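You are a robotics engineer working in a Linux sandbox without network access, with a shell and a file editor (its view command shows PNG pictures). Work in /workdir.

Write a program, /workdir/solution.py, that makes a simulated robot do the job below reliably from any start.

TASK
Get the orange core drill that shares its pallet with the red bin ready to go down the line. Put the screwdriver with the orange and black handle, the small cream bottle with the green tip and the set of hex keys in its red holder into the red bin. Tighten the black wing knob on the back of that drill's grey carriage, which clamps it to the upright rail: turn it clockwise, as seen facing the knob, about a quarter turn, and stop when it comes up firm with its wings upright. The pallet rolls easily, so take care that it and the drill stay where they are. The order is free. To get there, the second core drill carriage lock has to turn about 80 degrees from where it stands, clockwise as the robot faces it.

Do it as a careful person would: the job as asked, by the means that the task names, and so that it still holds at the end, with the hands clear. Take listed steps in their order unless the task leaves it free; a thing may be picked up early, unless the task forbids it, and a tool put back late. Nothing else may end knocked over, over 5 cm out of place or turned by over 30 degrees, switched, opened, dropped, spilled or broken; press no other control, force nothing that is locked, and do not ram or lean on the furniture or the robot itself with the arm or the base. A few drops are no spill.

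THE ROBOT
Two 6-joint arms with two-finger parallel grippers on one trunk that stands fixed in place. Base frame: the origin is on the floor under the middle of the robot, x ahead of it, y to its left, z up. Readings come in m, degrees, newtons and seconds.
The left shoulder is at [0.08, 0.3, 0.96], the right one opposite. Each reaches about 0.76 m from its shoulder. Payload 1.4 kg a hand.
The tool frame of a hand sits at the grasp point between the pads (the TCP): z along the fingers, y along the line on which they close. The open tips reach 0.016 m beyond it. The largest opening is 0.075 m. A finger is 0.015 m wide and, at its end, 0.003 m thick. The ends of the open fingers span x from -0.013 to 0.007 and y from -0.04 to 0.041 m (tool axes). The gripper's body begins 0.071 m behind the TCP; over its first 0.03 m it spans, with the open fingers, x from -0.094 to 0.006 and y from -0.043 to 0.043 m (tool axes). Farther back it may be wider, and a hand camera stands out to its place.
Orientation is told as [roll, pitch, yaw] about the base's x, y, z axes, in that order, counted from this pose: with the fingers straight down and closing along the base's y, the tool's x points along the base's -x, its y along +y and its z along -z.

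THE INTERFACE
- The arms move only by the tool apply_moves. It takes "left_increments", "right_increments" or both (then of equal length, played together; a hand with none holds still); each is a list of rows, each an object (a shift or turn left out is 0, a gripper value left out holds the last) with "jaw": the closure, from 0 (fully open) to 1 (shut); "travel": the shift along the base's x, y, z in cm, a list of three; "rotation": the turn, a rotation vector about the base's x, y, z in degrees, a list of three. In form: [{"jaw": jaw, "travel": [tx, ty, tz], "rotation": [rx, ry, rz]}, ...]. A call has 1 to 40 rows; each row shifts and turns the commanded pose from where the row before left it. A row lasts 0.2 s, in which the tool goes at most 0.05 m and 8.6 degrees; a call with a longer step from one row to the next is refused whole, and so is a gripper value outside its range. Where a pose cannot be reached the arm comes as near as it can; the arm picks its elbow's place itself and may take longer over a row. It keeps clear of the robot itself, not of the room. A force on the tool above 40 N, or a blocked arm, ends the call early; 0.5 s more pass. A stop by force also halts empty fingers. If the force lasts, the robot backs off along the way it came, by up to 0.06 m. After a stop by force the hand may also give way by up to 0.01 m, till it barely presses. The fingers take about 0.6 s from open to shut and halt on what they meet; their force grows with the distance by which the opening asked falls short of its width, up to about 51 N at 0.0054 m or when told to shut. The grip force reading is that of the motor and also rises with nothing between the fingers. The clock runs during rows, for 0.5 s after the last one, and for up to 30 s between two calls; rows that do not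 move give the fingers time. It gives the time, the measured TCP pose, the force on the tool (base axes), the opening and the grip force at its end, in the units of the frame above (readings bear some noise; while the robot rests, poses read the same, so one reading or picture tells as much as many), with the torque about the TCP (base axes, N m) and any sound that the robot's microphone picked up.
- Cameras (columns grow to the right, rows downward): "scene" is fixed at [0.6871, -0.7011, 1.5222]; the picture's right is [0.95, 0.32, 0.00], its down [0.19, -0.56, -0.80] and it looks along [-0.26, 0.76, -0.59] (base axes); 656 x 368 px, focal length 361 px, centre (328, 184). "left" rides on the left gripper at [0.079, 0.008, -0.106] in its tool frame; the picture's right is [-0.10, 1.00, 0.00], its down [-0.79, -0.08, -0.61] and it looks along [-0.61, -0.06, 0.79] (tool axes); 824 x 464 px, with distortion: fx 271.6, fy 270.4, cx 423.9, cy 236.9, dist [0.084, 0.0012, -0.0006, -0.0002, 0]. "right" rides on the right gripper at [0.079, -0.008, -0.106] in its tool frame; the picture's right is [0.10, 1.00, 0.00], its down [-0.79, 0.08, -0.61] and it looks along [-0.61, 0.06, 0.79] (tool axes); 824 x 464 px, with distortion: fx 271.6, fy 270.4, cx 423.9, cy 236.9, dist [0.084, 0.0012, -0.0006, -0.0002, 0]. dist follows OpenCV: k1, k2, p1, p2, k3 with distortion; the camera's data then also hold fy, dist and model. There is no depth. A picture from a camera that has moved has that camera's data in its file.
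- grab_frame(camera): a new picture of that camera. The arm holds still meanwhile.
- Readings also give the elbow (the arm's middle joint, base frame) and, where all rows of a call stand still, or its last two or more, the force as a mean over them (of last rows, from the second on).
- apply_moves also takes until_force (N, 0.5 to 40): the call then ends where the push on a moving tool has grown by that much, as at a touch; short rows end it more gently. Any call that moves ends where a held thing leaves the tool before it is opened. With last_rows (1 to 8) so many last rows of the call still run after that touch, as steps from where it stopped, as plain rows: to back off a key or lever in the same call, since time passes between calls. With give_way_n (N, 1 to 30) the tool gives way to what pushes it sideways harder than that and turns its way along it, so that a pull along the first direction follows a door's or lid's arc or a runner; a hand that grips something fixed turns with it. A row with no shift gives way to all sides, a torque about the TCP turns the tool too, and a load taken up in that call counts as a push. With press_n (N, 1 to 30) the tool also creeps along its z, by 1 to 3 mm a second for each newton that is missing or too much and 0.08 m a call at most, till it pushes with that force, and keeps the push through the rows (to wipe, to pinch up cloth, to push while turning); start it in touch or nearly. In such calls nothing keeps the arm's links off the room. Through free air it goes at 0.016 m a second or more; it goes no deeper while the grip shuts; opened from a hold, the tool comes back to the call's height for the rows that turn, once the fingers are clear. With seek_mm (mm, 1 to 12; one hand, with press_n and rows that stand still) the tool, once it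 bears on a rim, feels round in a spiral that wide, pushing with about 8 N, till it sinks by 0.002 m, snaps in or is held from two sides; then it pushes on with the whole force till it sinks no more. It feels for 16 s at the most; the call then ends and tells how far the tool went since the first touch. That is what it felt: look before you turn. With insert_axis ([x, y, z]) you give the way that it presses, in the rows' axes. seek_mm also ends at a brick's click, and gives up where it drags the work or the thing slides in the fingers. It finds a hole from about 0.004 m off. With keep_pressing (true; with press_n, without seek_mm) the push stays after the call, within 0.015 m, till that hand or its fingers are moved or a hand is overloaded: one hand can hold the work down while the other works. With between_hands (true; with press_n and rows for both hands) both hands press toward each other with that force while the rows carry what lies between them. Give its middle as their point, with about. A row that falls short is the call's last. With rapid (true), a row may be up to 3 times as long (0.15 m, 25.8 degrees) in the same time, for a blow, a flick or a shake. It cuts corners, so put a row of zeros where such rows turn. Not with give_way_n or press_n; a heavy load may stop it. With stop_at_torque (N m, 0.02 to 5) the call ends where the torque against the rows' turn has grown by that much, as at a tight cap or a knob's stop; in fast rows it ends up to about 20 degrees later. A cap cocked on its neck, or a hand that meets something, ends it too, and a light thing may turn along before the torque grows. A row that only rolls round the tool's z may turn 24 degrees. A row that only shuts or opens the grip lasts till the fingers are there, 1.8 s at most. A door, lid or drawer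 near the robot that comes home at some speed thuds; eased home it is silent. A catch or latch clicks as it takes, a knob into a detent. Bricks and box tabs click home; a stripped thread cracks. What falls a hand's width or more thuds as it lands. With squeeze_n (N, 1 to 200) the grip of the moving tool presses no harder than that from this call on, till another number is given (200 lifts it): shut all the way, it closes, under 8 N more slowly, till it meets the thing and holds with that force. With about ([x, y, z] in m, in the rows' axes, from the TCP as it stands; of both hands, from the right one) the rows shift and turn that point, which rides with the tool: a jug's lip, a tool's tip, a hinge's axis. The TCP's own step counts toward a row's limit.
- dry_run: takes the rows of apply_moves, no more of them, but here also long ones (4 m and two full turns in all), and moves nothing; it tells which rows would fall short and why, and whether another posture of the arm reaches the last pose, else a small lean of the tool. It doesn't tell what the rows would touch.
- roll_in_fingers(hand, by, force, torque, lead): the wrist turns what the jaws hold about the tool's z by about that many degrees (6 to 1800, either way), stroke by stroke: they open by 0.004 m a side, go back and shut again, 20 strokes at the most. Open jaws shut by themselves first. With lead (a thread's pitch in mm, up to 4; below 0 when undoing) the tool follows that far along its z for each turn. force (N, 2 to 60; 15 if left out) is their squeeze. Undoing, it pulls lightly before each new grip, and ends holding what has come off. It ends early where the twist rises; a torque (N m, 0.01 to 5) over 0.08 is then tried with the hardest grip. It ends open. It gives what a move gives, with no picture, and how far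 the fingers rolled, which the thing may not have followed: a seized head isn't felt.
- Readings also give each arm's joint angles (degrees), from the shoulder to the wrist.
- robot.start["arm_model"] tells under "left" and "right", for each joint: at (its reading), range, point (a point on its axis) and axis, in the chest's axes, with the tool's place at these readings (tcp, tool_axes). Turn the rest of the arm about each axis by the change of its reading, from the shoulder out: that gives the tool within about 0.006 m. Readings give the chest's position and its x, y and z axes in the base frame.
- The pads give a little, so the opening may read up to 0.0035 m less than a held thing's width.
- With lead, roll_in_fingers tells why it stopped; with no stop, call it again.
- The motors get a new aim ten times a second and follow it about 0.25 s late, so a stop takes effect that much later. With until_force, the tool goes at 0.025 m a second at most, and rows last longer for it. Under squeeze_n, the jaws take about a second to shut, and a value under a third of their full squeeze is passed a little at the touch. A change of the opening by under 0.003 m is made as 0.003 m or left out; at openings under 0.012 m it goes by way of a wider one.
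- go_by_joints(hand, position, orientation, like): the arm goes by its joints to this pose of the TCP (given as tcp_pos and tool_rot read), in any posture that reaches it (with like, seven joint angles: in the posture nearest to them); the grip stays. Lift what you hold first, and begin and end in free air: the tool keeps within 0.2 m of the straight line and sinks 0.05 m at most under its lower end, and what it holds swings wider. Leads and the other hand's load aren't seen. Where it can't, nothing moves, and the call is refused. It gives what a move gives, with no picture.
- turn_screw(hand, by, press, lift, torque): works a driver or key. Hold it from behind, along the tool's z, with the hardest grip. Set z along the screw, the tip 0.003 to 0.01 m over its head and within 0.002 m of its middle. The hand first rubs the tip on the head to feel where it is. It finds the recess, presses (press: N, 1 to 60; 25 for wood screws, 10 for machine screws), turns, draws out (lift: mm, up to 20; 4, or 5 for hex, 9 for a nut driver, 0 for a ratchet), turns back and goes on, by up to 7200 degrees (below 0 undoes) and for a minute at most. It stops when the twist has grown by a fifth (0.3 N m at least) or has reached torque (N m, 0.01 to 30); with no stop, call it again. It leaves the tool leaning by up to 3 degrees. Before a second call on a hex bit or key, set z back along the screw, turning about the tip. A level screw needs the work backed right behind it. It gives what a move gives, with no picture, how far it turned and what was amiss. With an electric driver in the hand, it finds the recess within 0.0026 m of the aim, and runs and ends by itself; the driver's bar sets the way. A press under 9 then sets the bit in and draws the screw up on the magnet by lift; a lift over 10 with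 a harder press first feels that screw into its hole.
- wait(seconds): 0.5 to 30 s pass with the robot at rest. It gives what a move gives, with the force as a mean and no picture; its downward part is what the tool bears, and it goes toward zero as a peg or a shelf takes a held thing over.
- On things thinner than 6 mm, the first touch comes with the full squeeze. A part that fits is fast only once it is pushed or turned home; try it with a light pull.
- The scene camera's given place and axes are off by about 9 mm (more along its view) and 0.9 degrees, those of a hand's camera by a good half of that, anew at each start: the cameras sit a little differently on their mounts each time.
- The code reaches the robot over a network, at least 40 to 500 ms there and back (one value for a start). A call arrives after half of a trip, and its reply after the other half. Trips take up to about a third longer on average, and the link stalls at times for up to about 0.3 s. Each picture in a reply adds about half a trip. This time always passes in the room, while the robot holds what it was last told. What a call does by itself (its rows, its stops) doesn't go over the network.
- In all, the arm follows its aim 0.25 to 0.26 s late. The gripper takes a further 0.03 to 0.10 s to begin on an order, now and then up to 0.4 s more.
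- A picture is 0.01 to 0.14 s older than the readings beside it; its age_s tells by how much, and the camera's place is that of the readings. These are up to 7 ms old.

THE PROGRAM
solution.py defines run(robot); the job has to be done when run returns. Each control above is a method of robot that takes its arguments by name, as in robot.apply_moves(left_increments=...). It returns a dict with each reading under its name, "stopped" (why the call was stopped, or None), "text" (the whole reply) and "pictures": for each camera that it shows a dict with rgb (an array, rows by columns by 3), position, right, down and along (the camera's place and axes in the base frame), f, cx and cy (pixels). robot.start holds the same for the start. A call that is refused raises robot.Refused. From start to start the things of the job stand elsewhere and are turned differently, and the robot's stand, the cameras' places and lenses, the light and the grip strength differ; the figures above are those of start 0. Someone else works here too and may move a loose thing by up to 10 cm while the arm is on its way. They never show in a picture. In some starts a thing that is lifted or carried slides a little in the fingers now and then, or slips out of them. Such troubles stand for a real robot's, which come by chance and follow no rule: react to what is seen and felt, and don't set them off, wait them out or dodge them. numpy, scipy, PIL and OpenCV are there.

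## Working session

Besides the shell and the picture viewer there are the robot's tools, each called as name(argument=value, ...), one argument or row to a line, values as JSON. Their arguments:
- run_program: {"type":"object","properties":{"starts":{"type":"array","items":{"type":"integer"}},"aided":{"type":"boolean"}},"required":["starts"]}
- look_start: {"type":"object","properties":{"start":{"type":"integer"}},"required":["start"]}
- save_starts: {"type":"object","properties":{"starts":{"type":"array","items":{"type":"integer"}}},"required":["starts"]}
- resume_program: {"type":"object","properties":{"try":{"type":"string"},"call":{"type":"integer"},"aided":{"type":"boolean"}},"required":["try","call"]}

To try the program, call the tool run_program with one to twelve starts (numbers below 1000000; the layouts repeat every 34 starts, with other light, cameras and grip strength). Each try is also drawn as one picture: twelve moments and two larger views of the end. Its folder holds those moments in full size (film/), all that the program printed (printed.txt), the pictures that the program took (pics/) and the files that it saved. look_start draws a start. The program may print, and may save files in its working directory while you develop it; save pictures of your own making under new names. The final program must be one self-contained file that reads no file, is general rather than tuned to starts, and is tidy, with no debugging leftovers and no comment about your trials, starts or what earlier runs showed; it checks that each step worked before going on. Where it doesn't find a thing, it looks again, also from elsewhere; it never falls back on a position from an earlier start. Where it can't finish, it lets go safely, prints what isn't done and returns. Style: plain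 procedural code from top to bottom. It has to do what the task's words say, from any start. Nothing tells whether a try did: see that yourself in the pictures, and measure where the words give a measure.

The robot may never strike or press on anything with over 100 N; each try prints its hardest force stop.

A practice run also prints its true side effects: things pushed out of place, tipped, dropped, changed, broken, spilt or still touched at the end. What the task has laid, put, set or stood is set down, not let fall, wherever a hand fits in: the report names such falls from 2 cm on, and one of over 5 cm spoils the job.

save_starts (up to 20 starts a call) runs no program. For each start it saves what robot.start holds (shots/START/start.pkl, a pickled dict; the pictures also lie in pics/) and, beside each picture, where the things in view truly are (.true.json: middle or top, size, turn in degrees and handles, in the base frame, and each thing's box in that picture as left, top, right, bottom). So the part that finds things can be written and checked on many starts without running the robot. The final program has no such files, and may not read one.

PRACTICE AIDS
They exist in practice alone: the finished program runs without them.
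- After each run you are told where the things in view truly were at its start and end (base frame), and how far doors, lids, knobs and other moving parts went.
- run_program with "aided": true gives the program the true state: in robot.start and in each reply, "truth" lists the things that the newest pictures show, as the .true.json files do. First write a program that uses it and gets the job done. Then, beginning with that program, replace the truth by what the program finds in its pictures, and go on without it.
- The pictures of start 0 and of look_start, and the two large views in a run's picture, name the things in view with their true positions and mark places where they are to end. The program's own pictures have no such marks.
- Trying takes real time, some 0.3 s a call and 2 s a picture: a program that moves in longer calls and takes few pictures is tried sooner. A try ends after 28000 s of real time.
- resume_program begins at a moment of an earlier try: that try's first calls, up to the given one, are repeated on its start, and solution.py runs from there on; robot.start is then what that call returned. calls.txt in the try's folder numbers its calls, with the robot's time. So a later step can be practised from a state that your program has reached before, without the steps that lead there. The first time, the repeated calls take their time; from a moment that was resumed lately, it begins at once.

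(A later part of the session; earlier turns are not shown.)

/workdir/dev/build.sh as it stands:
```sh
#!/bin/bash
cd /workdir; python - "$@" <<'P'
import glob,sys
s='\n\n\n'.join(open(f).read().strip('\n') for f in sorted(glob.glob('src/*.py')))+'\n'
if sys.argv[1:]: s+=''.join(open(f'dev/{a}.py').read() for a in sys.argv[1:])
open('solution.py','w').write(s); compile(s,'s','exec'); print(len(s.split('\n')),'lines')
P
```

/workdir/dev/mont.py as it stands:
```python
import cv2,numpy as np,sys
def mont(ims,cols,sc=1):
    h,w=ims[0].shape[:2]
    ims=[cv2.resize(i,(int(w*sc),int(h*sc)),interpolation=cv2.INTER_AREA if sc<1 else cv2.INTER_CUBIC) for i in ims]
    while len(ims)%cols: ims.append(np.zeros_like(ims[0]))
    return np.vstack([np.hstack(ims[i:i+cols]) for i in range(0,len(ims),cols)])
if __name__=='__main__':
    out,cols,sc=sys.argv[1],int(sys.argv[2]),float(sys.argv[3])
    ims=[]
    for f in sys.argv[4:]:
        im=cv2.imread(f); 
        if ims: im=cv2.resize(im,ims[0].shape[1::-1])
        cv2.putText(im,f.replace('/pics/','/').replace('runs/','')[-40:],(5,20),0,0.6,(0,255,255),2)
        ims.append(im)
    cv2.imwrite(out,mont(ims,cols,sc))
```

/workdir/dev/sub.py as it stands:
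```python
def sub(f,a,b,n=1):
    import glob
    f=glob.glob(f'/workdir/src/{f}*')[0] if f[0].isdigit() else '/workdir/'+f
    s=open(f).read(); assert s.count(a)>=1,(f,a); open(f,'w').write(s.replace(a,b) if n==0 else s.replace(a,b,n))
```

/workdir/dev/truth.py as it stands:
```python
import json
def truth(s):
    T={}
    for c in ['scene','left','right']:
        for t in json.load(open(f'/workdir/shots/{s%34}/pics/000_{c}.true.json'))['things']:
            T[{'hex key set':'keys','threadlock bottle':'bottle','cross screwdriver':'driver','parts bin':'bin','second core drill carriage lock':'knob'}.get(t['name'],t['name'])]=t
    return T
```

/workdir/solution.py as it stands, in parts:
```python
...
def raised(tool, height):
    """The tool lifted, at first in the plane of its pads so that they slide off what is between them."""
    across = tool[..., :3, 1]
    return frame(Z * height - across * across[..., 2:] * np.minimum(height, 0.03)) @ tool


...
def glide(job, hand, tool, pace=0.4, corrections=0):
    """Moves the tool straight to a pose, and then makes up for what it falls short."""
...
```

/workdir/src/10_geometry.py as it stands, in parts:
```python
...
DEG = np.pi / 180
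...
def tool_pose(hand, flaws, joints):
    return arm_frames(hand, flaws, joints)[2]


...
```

```bash
cd /workdir; for s in 2031 2014 2023 2010; do echo == $s; grep -B6 "touched" runs/030_start$s/log.txt | grep -v "search\|look \|^--\|jaw" | cut -c1-130; done; grep -B14 -A12 "arm was stopped" runs/030_start2010/log.txt | cut -c1-240
```

```text
== 2031
[  178]     step 11.7 F [-3.3, -0.8, 6.7] [0.55, -0.031, 0.735]
[  180]     step 18.3 F [-7.4, -4.8, 8.5] [0.55, -0.031, 0.736]
[  181]     step -0.2 F [3.1, 1.8, 8.7] [0.55, -0.031, 0.736]
[  182]    TRUTH moved screwdriver [ 0.  3. -1.] tilt 0 
[  184]     step -2.0 F [0.0, 0.9, -1.7] [0.55, -0.028, 0.735]
[  184]   touched bin -6,-3,0 1.1 | knob -12,-6,1 0.2 | bott -9,-3,0 | hex  -8,-4,0 -0.1 | scre LOST [0.55, -0.028, 0.735]
[  340]     step 5.2 F [-2.7, 0.4, 1.7] [0.534, 0.225, 0.744]
[  341]     step 11.7 F [-1.8, 0.1, 4.6] [0.539, 0.222, 0.743]
[  343]     step 16.8 F [-2.3, 0.8, 5.2] [0.542, 0.219, 0.741]
[  344]     step -3.8 F [2.7, 0.4, 5.7] [0.541, 0.22, 0.739]
[  347]     step -1.3 F [0.6, 0.3, -2.0] [0.541, 0.22, 0.738]
[  347]   touched bin -6,-4,0 0.8 | knob -12,-6,1 0.2 | bott -9,-3,0 | hex  LOST | scre -6,-3,-6 3.3 [0.541, 0.22, 0.738]
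[  452]     step 3.2 F [-2.7, 1.3, 1.3] [0.621, 0.185, 0.787]
[  453]     step 10.7 F [-5.1, 1.7, 4.3] [0.625, 0.183, 0.787]
[  454]     step 18.3 F [-2.0, -0.1, 4.5] [0.63, 0.182, 0.787]
[  455]     step -0.3 F [-3.0, 0.7, 4.7] [0.631, 0.182, 0.787]
[  459]     step -1.4 F [0.7, 1.5, -2.4] [0.633, 0.182, 0.786]
[  459]   touched bin -1,-2,0 0.5 | knob -12,-6,1 0.2 | bott LOST | hex  -4,-3,-0 -1.9 | scre -3,4,-5 0.9 [0.633, 0.182, 0.786]
== 2014
[  293]     step 13.1 F [-2.8, -1.4, 6.1] [0.491, 0.09, 0.74]
[  294]     step -0.3 F [-3.2, -2.4, 5.9] [0.491, 0.09, 0.74]
[  295]    TRUTH moved screwdriver [ 4.  9. -1.] tilt 18 
[  298]    TRUTH moved screwdriver [-2. -5.  0.] tilt 0 
[  298]     step -1.5 F [-0.2, 1.3, -1.8] [0.493, 0.094, 0.739]
[  298]   touched bin -2,3,0 0.1 | knob -9,5,-2 1.8 | bott -3,3,0 | hex  -2,3,0 -1.5 | scre LOST [0.493, 0.094, 0.739]
[  434]     step 5.7 F [-1.3, -2.3, 2.5] [0.461, 0.059, 0.749]
[  436]     step 13.4 F [-2.7, -2.5, 5.6] [0.463, 0.06, 0.749]
[  437]     step -1.0 F [-3.9, -4.5, 7.1] [0.463, 0.06, 0.749]
[  438]    TRUTH moved hex keys [ -2.  -4. -11.] tilt 0 
[  441]     step -0.6 F [0.5, 1.3, -3.0] [0.461, 0.056, 0.738]
[  441]   touched bin -2,3,0 0.6 | knob -9,5,-2 1.8 | bott -2,2,0 | hex  LOST | scre 4,-1,-2 1.9 [0.461, 0.056, 0.738]
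[  588]     step 0.1 F [-0.6, -0.3, 1.9] [0.531, 0.127, 0.787]
[  589]     step 7.1 F [-0.7, 0.1, 3.9] [0.536, 0.126, 0.787]
[  591]     step 14.9 F [0.5, 2.2, 6.5] [0.539, 0.124, 0.787]
[  592]     step -0.3 F [-3.5, 0.5, 7.0] [0.54, 0.124, 0.787]
[  596]     step -0.9 F [-0.8, -0.3, -2.0] [0.539, 0.123, 0.786]
[  596]   touched bin -4,4,0 0.4 | knob -9,5,-2 1.8 | bott LOST | hex  1,5,2 1.2 | scre 0,-1,-4 -4.0 [0.539, 0.123, 0.786]
== 2023
[  252]     step 9.6 F [-1.6, -0.4, 5.1] [0.503, -0.055, 0.736]
[  254]     step 15.8 F [-4.6, -3.0, 6.7] [0.504, -0.055, 0.736]
[  255]     step -0.1 F [-3.7, -2.1, 7.6] [0.504, -0.055, 0.736]
[  256]    TRUTH moved screwdriver [ 7.  4. -1.] tilt 0 
[  258]     step -0.6 F [0.3, -0.7, -2.2] [0.511, -0.051, 0.735]
[  258]   touched bin -9,6,0 0.3 | knob -13,10,-1 -0.8 | bott -9,6,0 | hex  -8,7,0 0.4 | scre LOST [0.511, -0.051, 0.735]
[  426]    TRUTH moved bin [2. 2. 0.] tilt 0 
[  426]    TRUTH moved bottle [0. 4. 0.] tilt 0 
[  426]     step 18.2 F [-5.5, -4.5, 7.1] [0.474, 0.079, 0.734]
[  427]     step -0.7 F [-6.4, -4.6, 8.2] [0.474, 0.081, 0.734]
[  430]     step -2.0 F [0.4, -1.4, -2.3] [0.474, 0.081, 0.734]
[  430]   touched bin -12,8,0 -1.6 | knob -14,8,-1 -0.8 | bott -9,1,0 | hex  LOST | scre -15,10,-2 -1.3 [0.474, 0.081, 0.734]
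[  600]     step 1.3 F [5.4, -1.4, -0.6] [0.712, 0.102, 0.789]
[  601]     step 6.1 F [-3.7, 0.3, 2.2] [0.714, 0.103, 0.787]
[  603]     step 13.6 F [-5.8, 1.2, 3.8] [0.717, 0.102, 0.787]
[  604]     step -0.2 F [-7.5, 1.1, 4.6] [0.717, 0.102, 0.787]
[  607]     step -3.3 F [-0.5, -0.1, -2.3] [0.719, 0.101, 0.786]
[  607]   touched bin -4,3,0 0.8 | knob -14,8,-1 -0.8 | bott LOST | hex  -1,3,-3 -1.5 | scre -4,8,-4 3.3 [0.719, 0.101, 0.786]
== 2010
[  186]     step 6.2 F [-4.5, 1.1, 3.2] [0.589, 0.225, 0.741]
[  188]     step 13.5 F [-5.7, 2.4, 6.9] [0.59, 0.224, 0.741]
[  189]     step -0.2 F [-5.9, 2.2, 6.8] [0.59, 0.224, 0.741]
[  190]    TRUTH moved screwdriver [ 1. -2. -2.] tilt 0 
[  193]     step -2.5 F [-1.4, 0.7, -2.8] [0.591, 0.222, 0.739]
[  193]   touched bin -9,5,0 -0.8 | knob -10,1,2 -0.6 | bott -9,1,0 | hex  -8,2,0 0.5 | scre LOST [0.591, 0.222, 0.739]
[  318]     step 2.1 F [-2.7, -2.5, 0.5] [0.52, 0.007, 0.735]
[  320]     step 9.1 F [-5.2, -5.2, 4.2] [0.52, 0.007, 0.734]
[  321]     step 16.2 F [-7.1, -4.8, 8.9] [0.522, 0.009, 0.734]
[  322]     step -0.4 F [-5.5, -2.7, 8.4] [0.522, 0.009, 0.734]
[  326]     step -1.9 F [0.7, -0.2, -2.1] [0.522, 0.009, 0.734]
[  326]   touched bin -11,14,0 -8.7 | knob -10,1,2 -0.6 | bott -9,1,0 | hex  LOST | scre -13,12,-4 -9.4 [0.522, 0.009, 0.734]
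[  516]     step 2.3 F [-2.4, -0.1, 2.4] [0.534, 0.222, 0.787]
[  517]     step 9.6 F [-3.4, -0.6, 5.9] [0.536, 0.22, 0.787]
[  519]     step 16.8 F [-5.1, -1.1, 7.6] [0.539, 0.218, 0.787]
[  520]     step -0.2 F [-4.5, 0.3, 8.5] [0.54, 0.218, 0.787]
[  524]     step -5.5 F [-1.5, -0.7, -2.1] [0.542, 0.218, 0.786]
[  524]   touched bin -6,3,0 0.8 | knob -10,1,2 -0.6 | bott LOST | hex  -3,1,-3 2.6 | scre -8,-2,-6 2.5 [0.542, 0.218, 0.786]
[  356] look 51 left links 6 play 0.7: bin -9,1,0 0.4 | knob -10,1,2 -0.6 | bott -10,2,0 | hex  LOST | scre -10,0,-5 -0.5 
[  369]   jaw right 0 -> 0.0
[  369] look 52 right links 6 play 1.0: bin -9,1,0 0.4 | knob -10,1,2 -0.6 | bott -9,2,0 | hex  LOST | scre -10,0,-5 -0.5 
[  372] look 53 right links 6 play 0.5: bin -9,1,0 -0.1 | knob -10,1,2 -0.6 | bott -10,0,0 | hex  LOST | scre -10,1,-4 0.6 
[  378] look 54 right links 6 play 0.6: bin -9,4,0 0.8 | knob -10,1,2 -0.6 | bott -10,1,0 | hex  LOST | scre -11,3,-5 1.4 
[  384] look 55 right links 6 play 1.0: bin -8,3,0 0.2 | knob -10,1,2 -0.6 | bott -10,1,0 | hex  LOST | scre -10,2,-5 0.9 
[  388] look 56 right links 6 play 0.8: bin -6,1,0 -0.2 | knob -10,1,2 -0.6 | bott -11,2,0 | hex  LOST | scre -9,3,-5 0.2 
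[  388]   search hex keys 10 True
[  388] PLAN call 172 hex keys left bin=True cost 3.9 tilt 35 open 64 spot [618.5 232.7 744.9] drop 8
[  403]   jaw left 64 -> 64.3
[  407] look 57 left links 6 play 0.6: bin -8,2,0 -0.6 | knob -10,1,2 -0.6 | bott -9,2,0 | hex  -7,2,0 -0.0 | scre -11,3,-5 -0.2 
[  411]   glide left [522.1   9.9 778.9] err [-1.1  1.9 -3.2] 0.4 F [-0.8, 0.1, 2.2] w 64.3
[  411] look 58 left links 6 play 1.3: bin -9,4,0 -2.1 | knob -10,1,2 -0.6 | bott -10,4,0 | hex  -8,2,0 0.3 | scre -12,5,-5 -1.7 
[  415]    STOPPED stopped in row 5 (left hand): the force on the tool passed its limit at 40 N (the readings are from after the stop); the commanded pose is now the measured one
[  415] SETBACK call 179 the left arm was stopped
[  417] PLAN call 180 hex keys left bin=True cost 4.3 tilt 39 open 69 spot [628.8 239.2 747.7] drop 11
[  420]   jaw left 69 -> 68.2
[  422] look 59 left links 6 play 0.7: bin -9,3,0 -2.9 | knob -10,1,2 -0.6 | bott -9,2,0 | hex  -6,2,0 0.1 | scre -12,4,-5 -2.5 
[  426]   glide left [519.1  10.4 778.8] err [-1.3  0.6 -2.2] 0.6 F [-0.6, 0.5, 1.2] w 68.2
[  426] look 60 left links 6 play 0.8: bin -9,4,0 -3.0 | knob -10,1,2 -0.6 | bott -9,3,0 | hex  -7,2,0 -0.0 | scre -12,5,-5 -2.6 
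[  431]   glide left [518.9  10.2 738.8] err [-0.3  0.1 -0.8] 0.2 F [-2.6, 2.0, 2.9] w 68.2
[  433]   jaw left 0 -> 35.8
[  436]   glide left [519.1   9.  827.5] err [ 0.3  0.1 -0. ] 0.2 F [-0.4, 1.1, -4.3] w 35.8
[  442] look 61 left links 5 play 0.7: bin -8,4,0 -2.2 | knob -10,1,2 -0.6 | bott -9,3,0 | hex  -9,2,1 -0.3 | scre -9,1,-4 -0.4 grip [ 4.8 -0.  -0.2]
[  442] PLAN call 192 hex keys left bin=True cost 3.5 tilt 37 open 69 spot [625.  236.4 747.4] drop 10
[  449]   glide left [626.  232.5 825. ] err [ 0.4 -1.2  0.9] 0.1 F [-2.1, -0.1, -4.0] w 35.8
[  453]   glide left [626.  232.5 750. ] err [ 2.1 -0.9  2.8] 0.6 F [-1.8, 1.1, 1.7] w 35.8
```

```bash
cd /workdir/dev && cat > d2010.py <<'E'
from load import *
import gzip
job=pickle.load(gzip.open('/workdir/runs/030_start2010/job.pkl.gz'))
for d in job.drives:
    if 402<d['t']<432:
        h=d['hand']; print(round(d['t']),h,len(d['rows']),'aim',d['aim']/DEG,'joints',d['joints']/DEG,d['F'],d['M'],tool_pose(h,job.flaws[h],d['joints'])[:3,3]*1000)
        if d['stopped']: print(d['text'][:1500]); print(d['rows'])
E
python d2010.py; python mont.py /tmp/m2010.png 2 0.9 ../runs/030_start2010/look05{7,8,9}.jpg ../runs/030_start2010/look060.jpg
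```

```text
403 left 1 aim [ 25.28   9.15 105.4   44.75  -0.35   0.33] joints [ 25.31   9.48 105.89  44.42  -0.19   0.29] [0.6, 0.4, -0.4] [-0.04, -0.01, 0.02] [368.02 449.6  926.86]
407 left 14 aim [-36.04  44.6   85.36   9.89 -17.38 -23.12] joints [-36.11  43.98  86.37   9.62 -17.21 -22.84] [-3.9, 2.6, 1.2] [0.03, 0.04, -0.02] [517.62   8.31 824.57]
411 left 5 aim [-35.3   50.33  88.61   1.55 -16.32 -21.77] joints [-35.51  49.67  88.55   1.59 -16.75 -22.07] [-0.8, 0.1, 2.2] [0.03, 0.01, 0.08] [520.93  12.26 775.82]
415 left 5 aim [-35.24  55.7   88.37  -4.2  -16.44 -22.74] joints [-35.54  54.9   88.51  -2.9  -16.58 -22.62] [0.5, -0.9, -0.4] [-0.02, 0.04, -0.02] [519.28  12.26 737.13]
time_s: 414.9
left_tcp_pos: [0.526, 0.0055, 0.7412]
left_tool_rot: [-3.2, -42.2, -5.7]
left_ft_force: [0.5, -0.9, -0.4]
left_torque: [-0.02, 0.04, -0.02]
left_grip_width: 0.0643
left_finger_force: 0.1
left_joint angles: [35.5, 54.9, 0.0, 88.4, -2.8, 106.5, 22.6]
left_elbow: [0.2522, 0.1631, 1.1118]
right_tcp_pos: [0.38, -0.4501, 0.9299]
right_tool_rot: [0.0, -20.0, -25.2]
right_ft_force: [-0.7, 0.1, 0.0]
right_torque: [0.01, -0.01, -0.01]
right_grip_width: 0.0
right_finger_force: 0.1
right_joint angles: [-25.1, 9.9, 0.0, 105.1, 45.0, 90.0, 0.1]
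right_elbow: [0.1191, -0.328, 1.2201]
left joints allow a turn about the tool's z of: [140.0, -90.0]
chest position: [0.0001, 0.0001, 0.9599]
chest axes: [[1.0, 0.0, 0.0], [0.0, 1.0, 0.0], [0.0, 0.0, 1.0]]
stops so far: 1, the hardest at 40 N
stopped in row 5 (left hand): the force on the tool passed its limit at 40 N (the readings are from after the stop); the commanded pose is now the measured one
[{'travel': [-0.17636223577270904, 0.08467810403738132, -1.1299376332234323], 'rotation': [-0.3017267344643565, 0.3357845651400702, 0.5902332694991621]}, {'travel': [0.10695566086305064, -0.05218462677954519, -0.9547654543194728], 'rotation': [-0.158831192005678, -0.19035679990367316, 0.09272793626278968]}, {'travel': [0.3493606453339959, -0.23197308128478783, -0.33126588855891814], 'rotation': [-0.39481473308916865, -0.5358826802707823, 0.05930483735683088]}, {'travel': [0.023871014352983, 0.00995498830890576, -1.2045206307591205], 'rotation': [-0.06428877262424189, -0.05015000962133874, 0.10512890994451804]}, {}]
417 left 7 aim [-35.87  43.39  85.23  10.97 -16.77 -22.89] joints [-35.59  44.27  85.65  10.76 -16.44 -22.5 ] [-0.3, 0.6, -2.1] [0.0, -0.03, -0.04] [518.55  11.28 823.53]
420 left 1 aim [-35.87  43.39  85.23  10.97 -16.77 -22.89] joints [-35.6   44.26  85.65  10.67 -16.48 -22.47] [1.6, 0.1, -2.1] [-0.04, -0.05, -0.01] [518.85  11.18 823.82]
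422 left 2 aim [-36.15  42.03  88.33   8.05 -18.12 -23.21] joints [-35.93  42.86  88.28   8.32 -17.91 -23.02] [3.7, -2.9, -1.8] [0.03, 0.05, -0.03] [516.71  13.49 826.46]
426 left 6 aim [-36.24  49.59  90.35  -0.07 -17.2  -22.35] joints [-36.1   48.99  89.74   0.72 -17.56 -22.57] [-0.6, 0.5, 1.2] [0.03, 0.06, 0.06] [517.4   10.32 777.5 ]
430 left 4 aim [-36.24  55.2   90.73  -5.93 -17.19 -22.42] joints [-36.14  54.32  90.58  -5.47 -17.51 -22.52] [0.2, -0.3, 2.4] [0.05, 0.07, 0.05] [516.08  11.02 736.95]
431 left 2 aim [-36.23  55.24  90.01  -6.13 -17.19 -22.88] joints [-36.12  54.4   90.52  -5.98 -17.49 -22.77] [-2.6, 2.0, 2.9] [0.05, 0.04, 0.0] [517.69   9.79 737.57]
```

View /tmp/m2010.png

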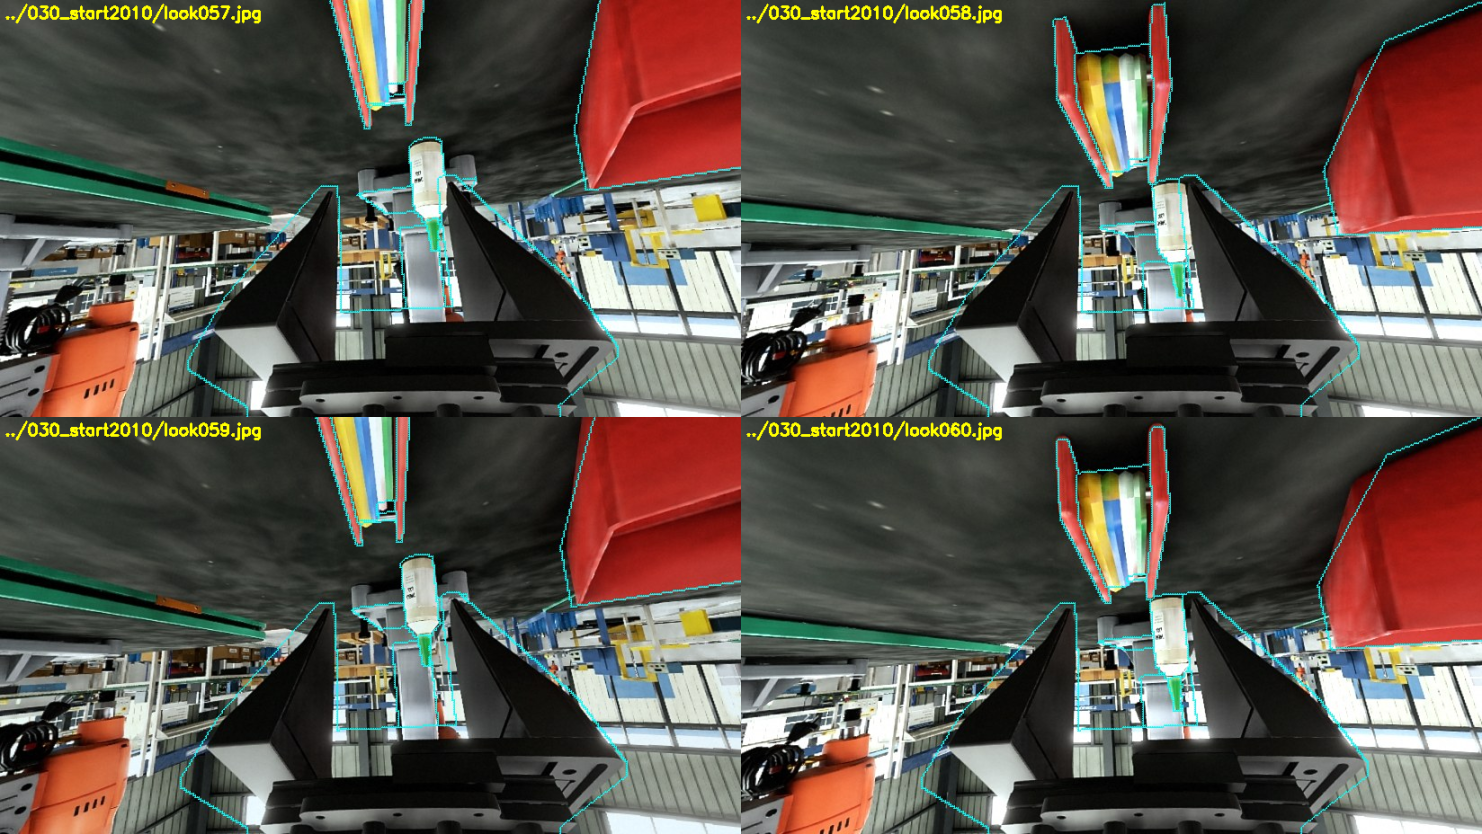

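```bash
cd /workdir && python - <<'E'
import sys; sys.path.insert(0,'/workdir/dev')
from sub import sub
sub('60','glide(job, hand, raised(tool, height), 0.35, 2 * (height == 0))','glide(job, hand, raised(tool, height), 0.25, 2 * (height == 0))')
E
dev/build.sh; cp solution.py old/solution_run031.py; cp -r src old/src12; diff old/solution_run025.py solution.py; awk 'length>112' solution.py; python -m pyflakes solution.py 2>&1 | head
```

```text
1616 lines
755c755
<     fits = verdict.agreement > GOOD_AGREEMENT and verdict.area > area / 2
---
>     fits = verdict.agreement > GOOD_AGREEMENT and verdict.area > area / 2 and not has_risen(job, name, best)
766a767,771
> def has_risen(job, name, pose):
>     """Whether a pose has a held thing higher between the pads than it was gripped, which can't be."""
>     return name == job.held and (pose @ inv(job.plan.grip) - tool_now(job, job.holder))[2, 3] > 0.007
> 
> 
1491c1496
<         glide(job, hand, raised(tool, height), 0.35, 2 * (height == 0))
---
>         glide(job, hand, raised(tool, height), 0.25, 2 * (height == 0))
1497c1502,1503
<     job.held, job.holder, job.grip = name, hand, seated(name, inv(tool_now(job, hand)) @ job.pose[name])
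---
>     job.held, job.holder = name, hand
>     job.grip = plan.grip = seated(name, inv(tool_now(job, hand)) @ job.pose[name])
1547a1554,1555
>     if not still_out(job):
>         return
1554a1563,1576
> def set_down_by_touch(job):
>     """Lowers what is held, right where it is, until the hand stays behind its aim, and lets go."""
>     hand, start = job.holder, tool_now(job, job.holder)
>     for depth in np.arange(0.008, underside(job.held, job.pose[job.held]) - MAT_Z + 0.04, 0.008):
>         stopped = drive(job, hand, line_to(job, hand, frame(-depth * Z) @ start), 0.25)
>         if stopped or (tool_now(job, hand) - start)[2, 3] + depth > 0.012:
>             break
>     job.lost.add(job.held)
>     job.held = job.holder = None
>     drive(job, hand, [job.joints[hand]])
>     set_opening(job, hand, job.opening[hand] + 2 * RELEASE_GAP)
>     drive(job, hand, line_to(job, hand, raised(tool_now(job, hand), HOVER)), 0.4)
> 
> 
1556c1578
<     """Goes on until all is in the bin, or the same setback keeps coming up."""
---
>     """Goes on until all is in the bin, or the same setback keeps coming up even with empty hands."""
1559c1581,1582
<         if not still_out(job) or max(setbacks.values(), default=0) == 7:
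---
>         is_stuck = max(setbacks.values(), default=0) >= 7
>         if not still_out(job) or is_stuck and not job.held:
1562c1585,1588
<             move_one_thing(job)
---
>             if is_stuck:
>                 set_down_by_touch(job)
>             else:
>                 move_one_thing(job)
1570c1596
<     """Sets down whatever is still held, right where it is, and parks the arms."""
---
>     """Sets down whatever is still held, and parks the arms."""
1572,1576c1598
<         hand, height = job.holder, underside(job.held, job.pose[job.held]) - MAT_Z
<         drive(job, hand, line_to(job, hand, frame(-height * Z) @ tool_now(job, hand)), 0.3, until_force=10)
<         job.held = job.holder = None
<         set_opening(job, hand, job.opening[hand] + 2 * RELEASE_GAP)
<         drive(job, hand, line_to(job, hand, raised(tool_now(job, hand), HOVER)), 0.4)
---
>         set_down_by_touch(job)
python3.13: No module named pyflakes
```

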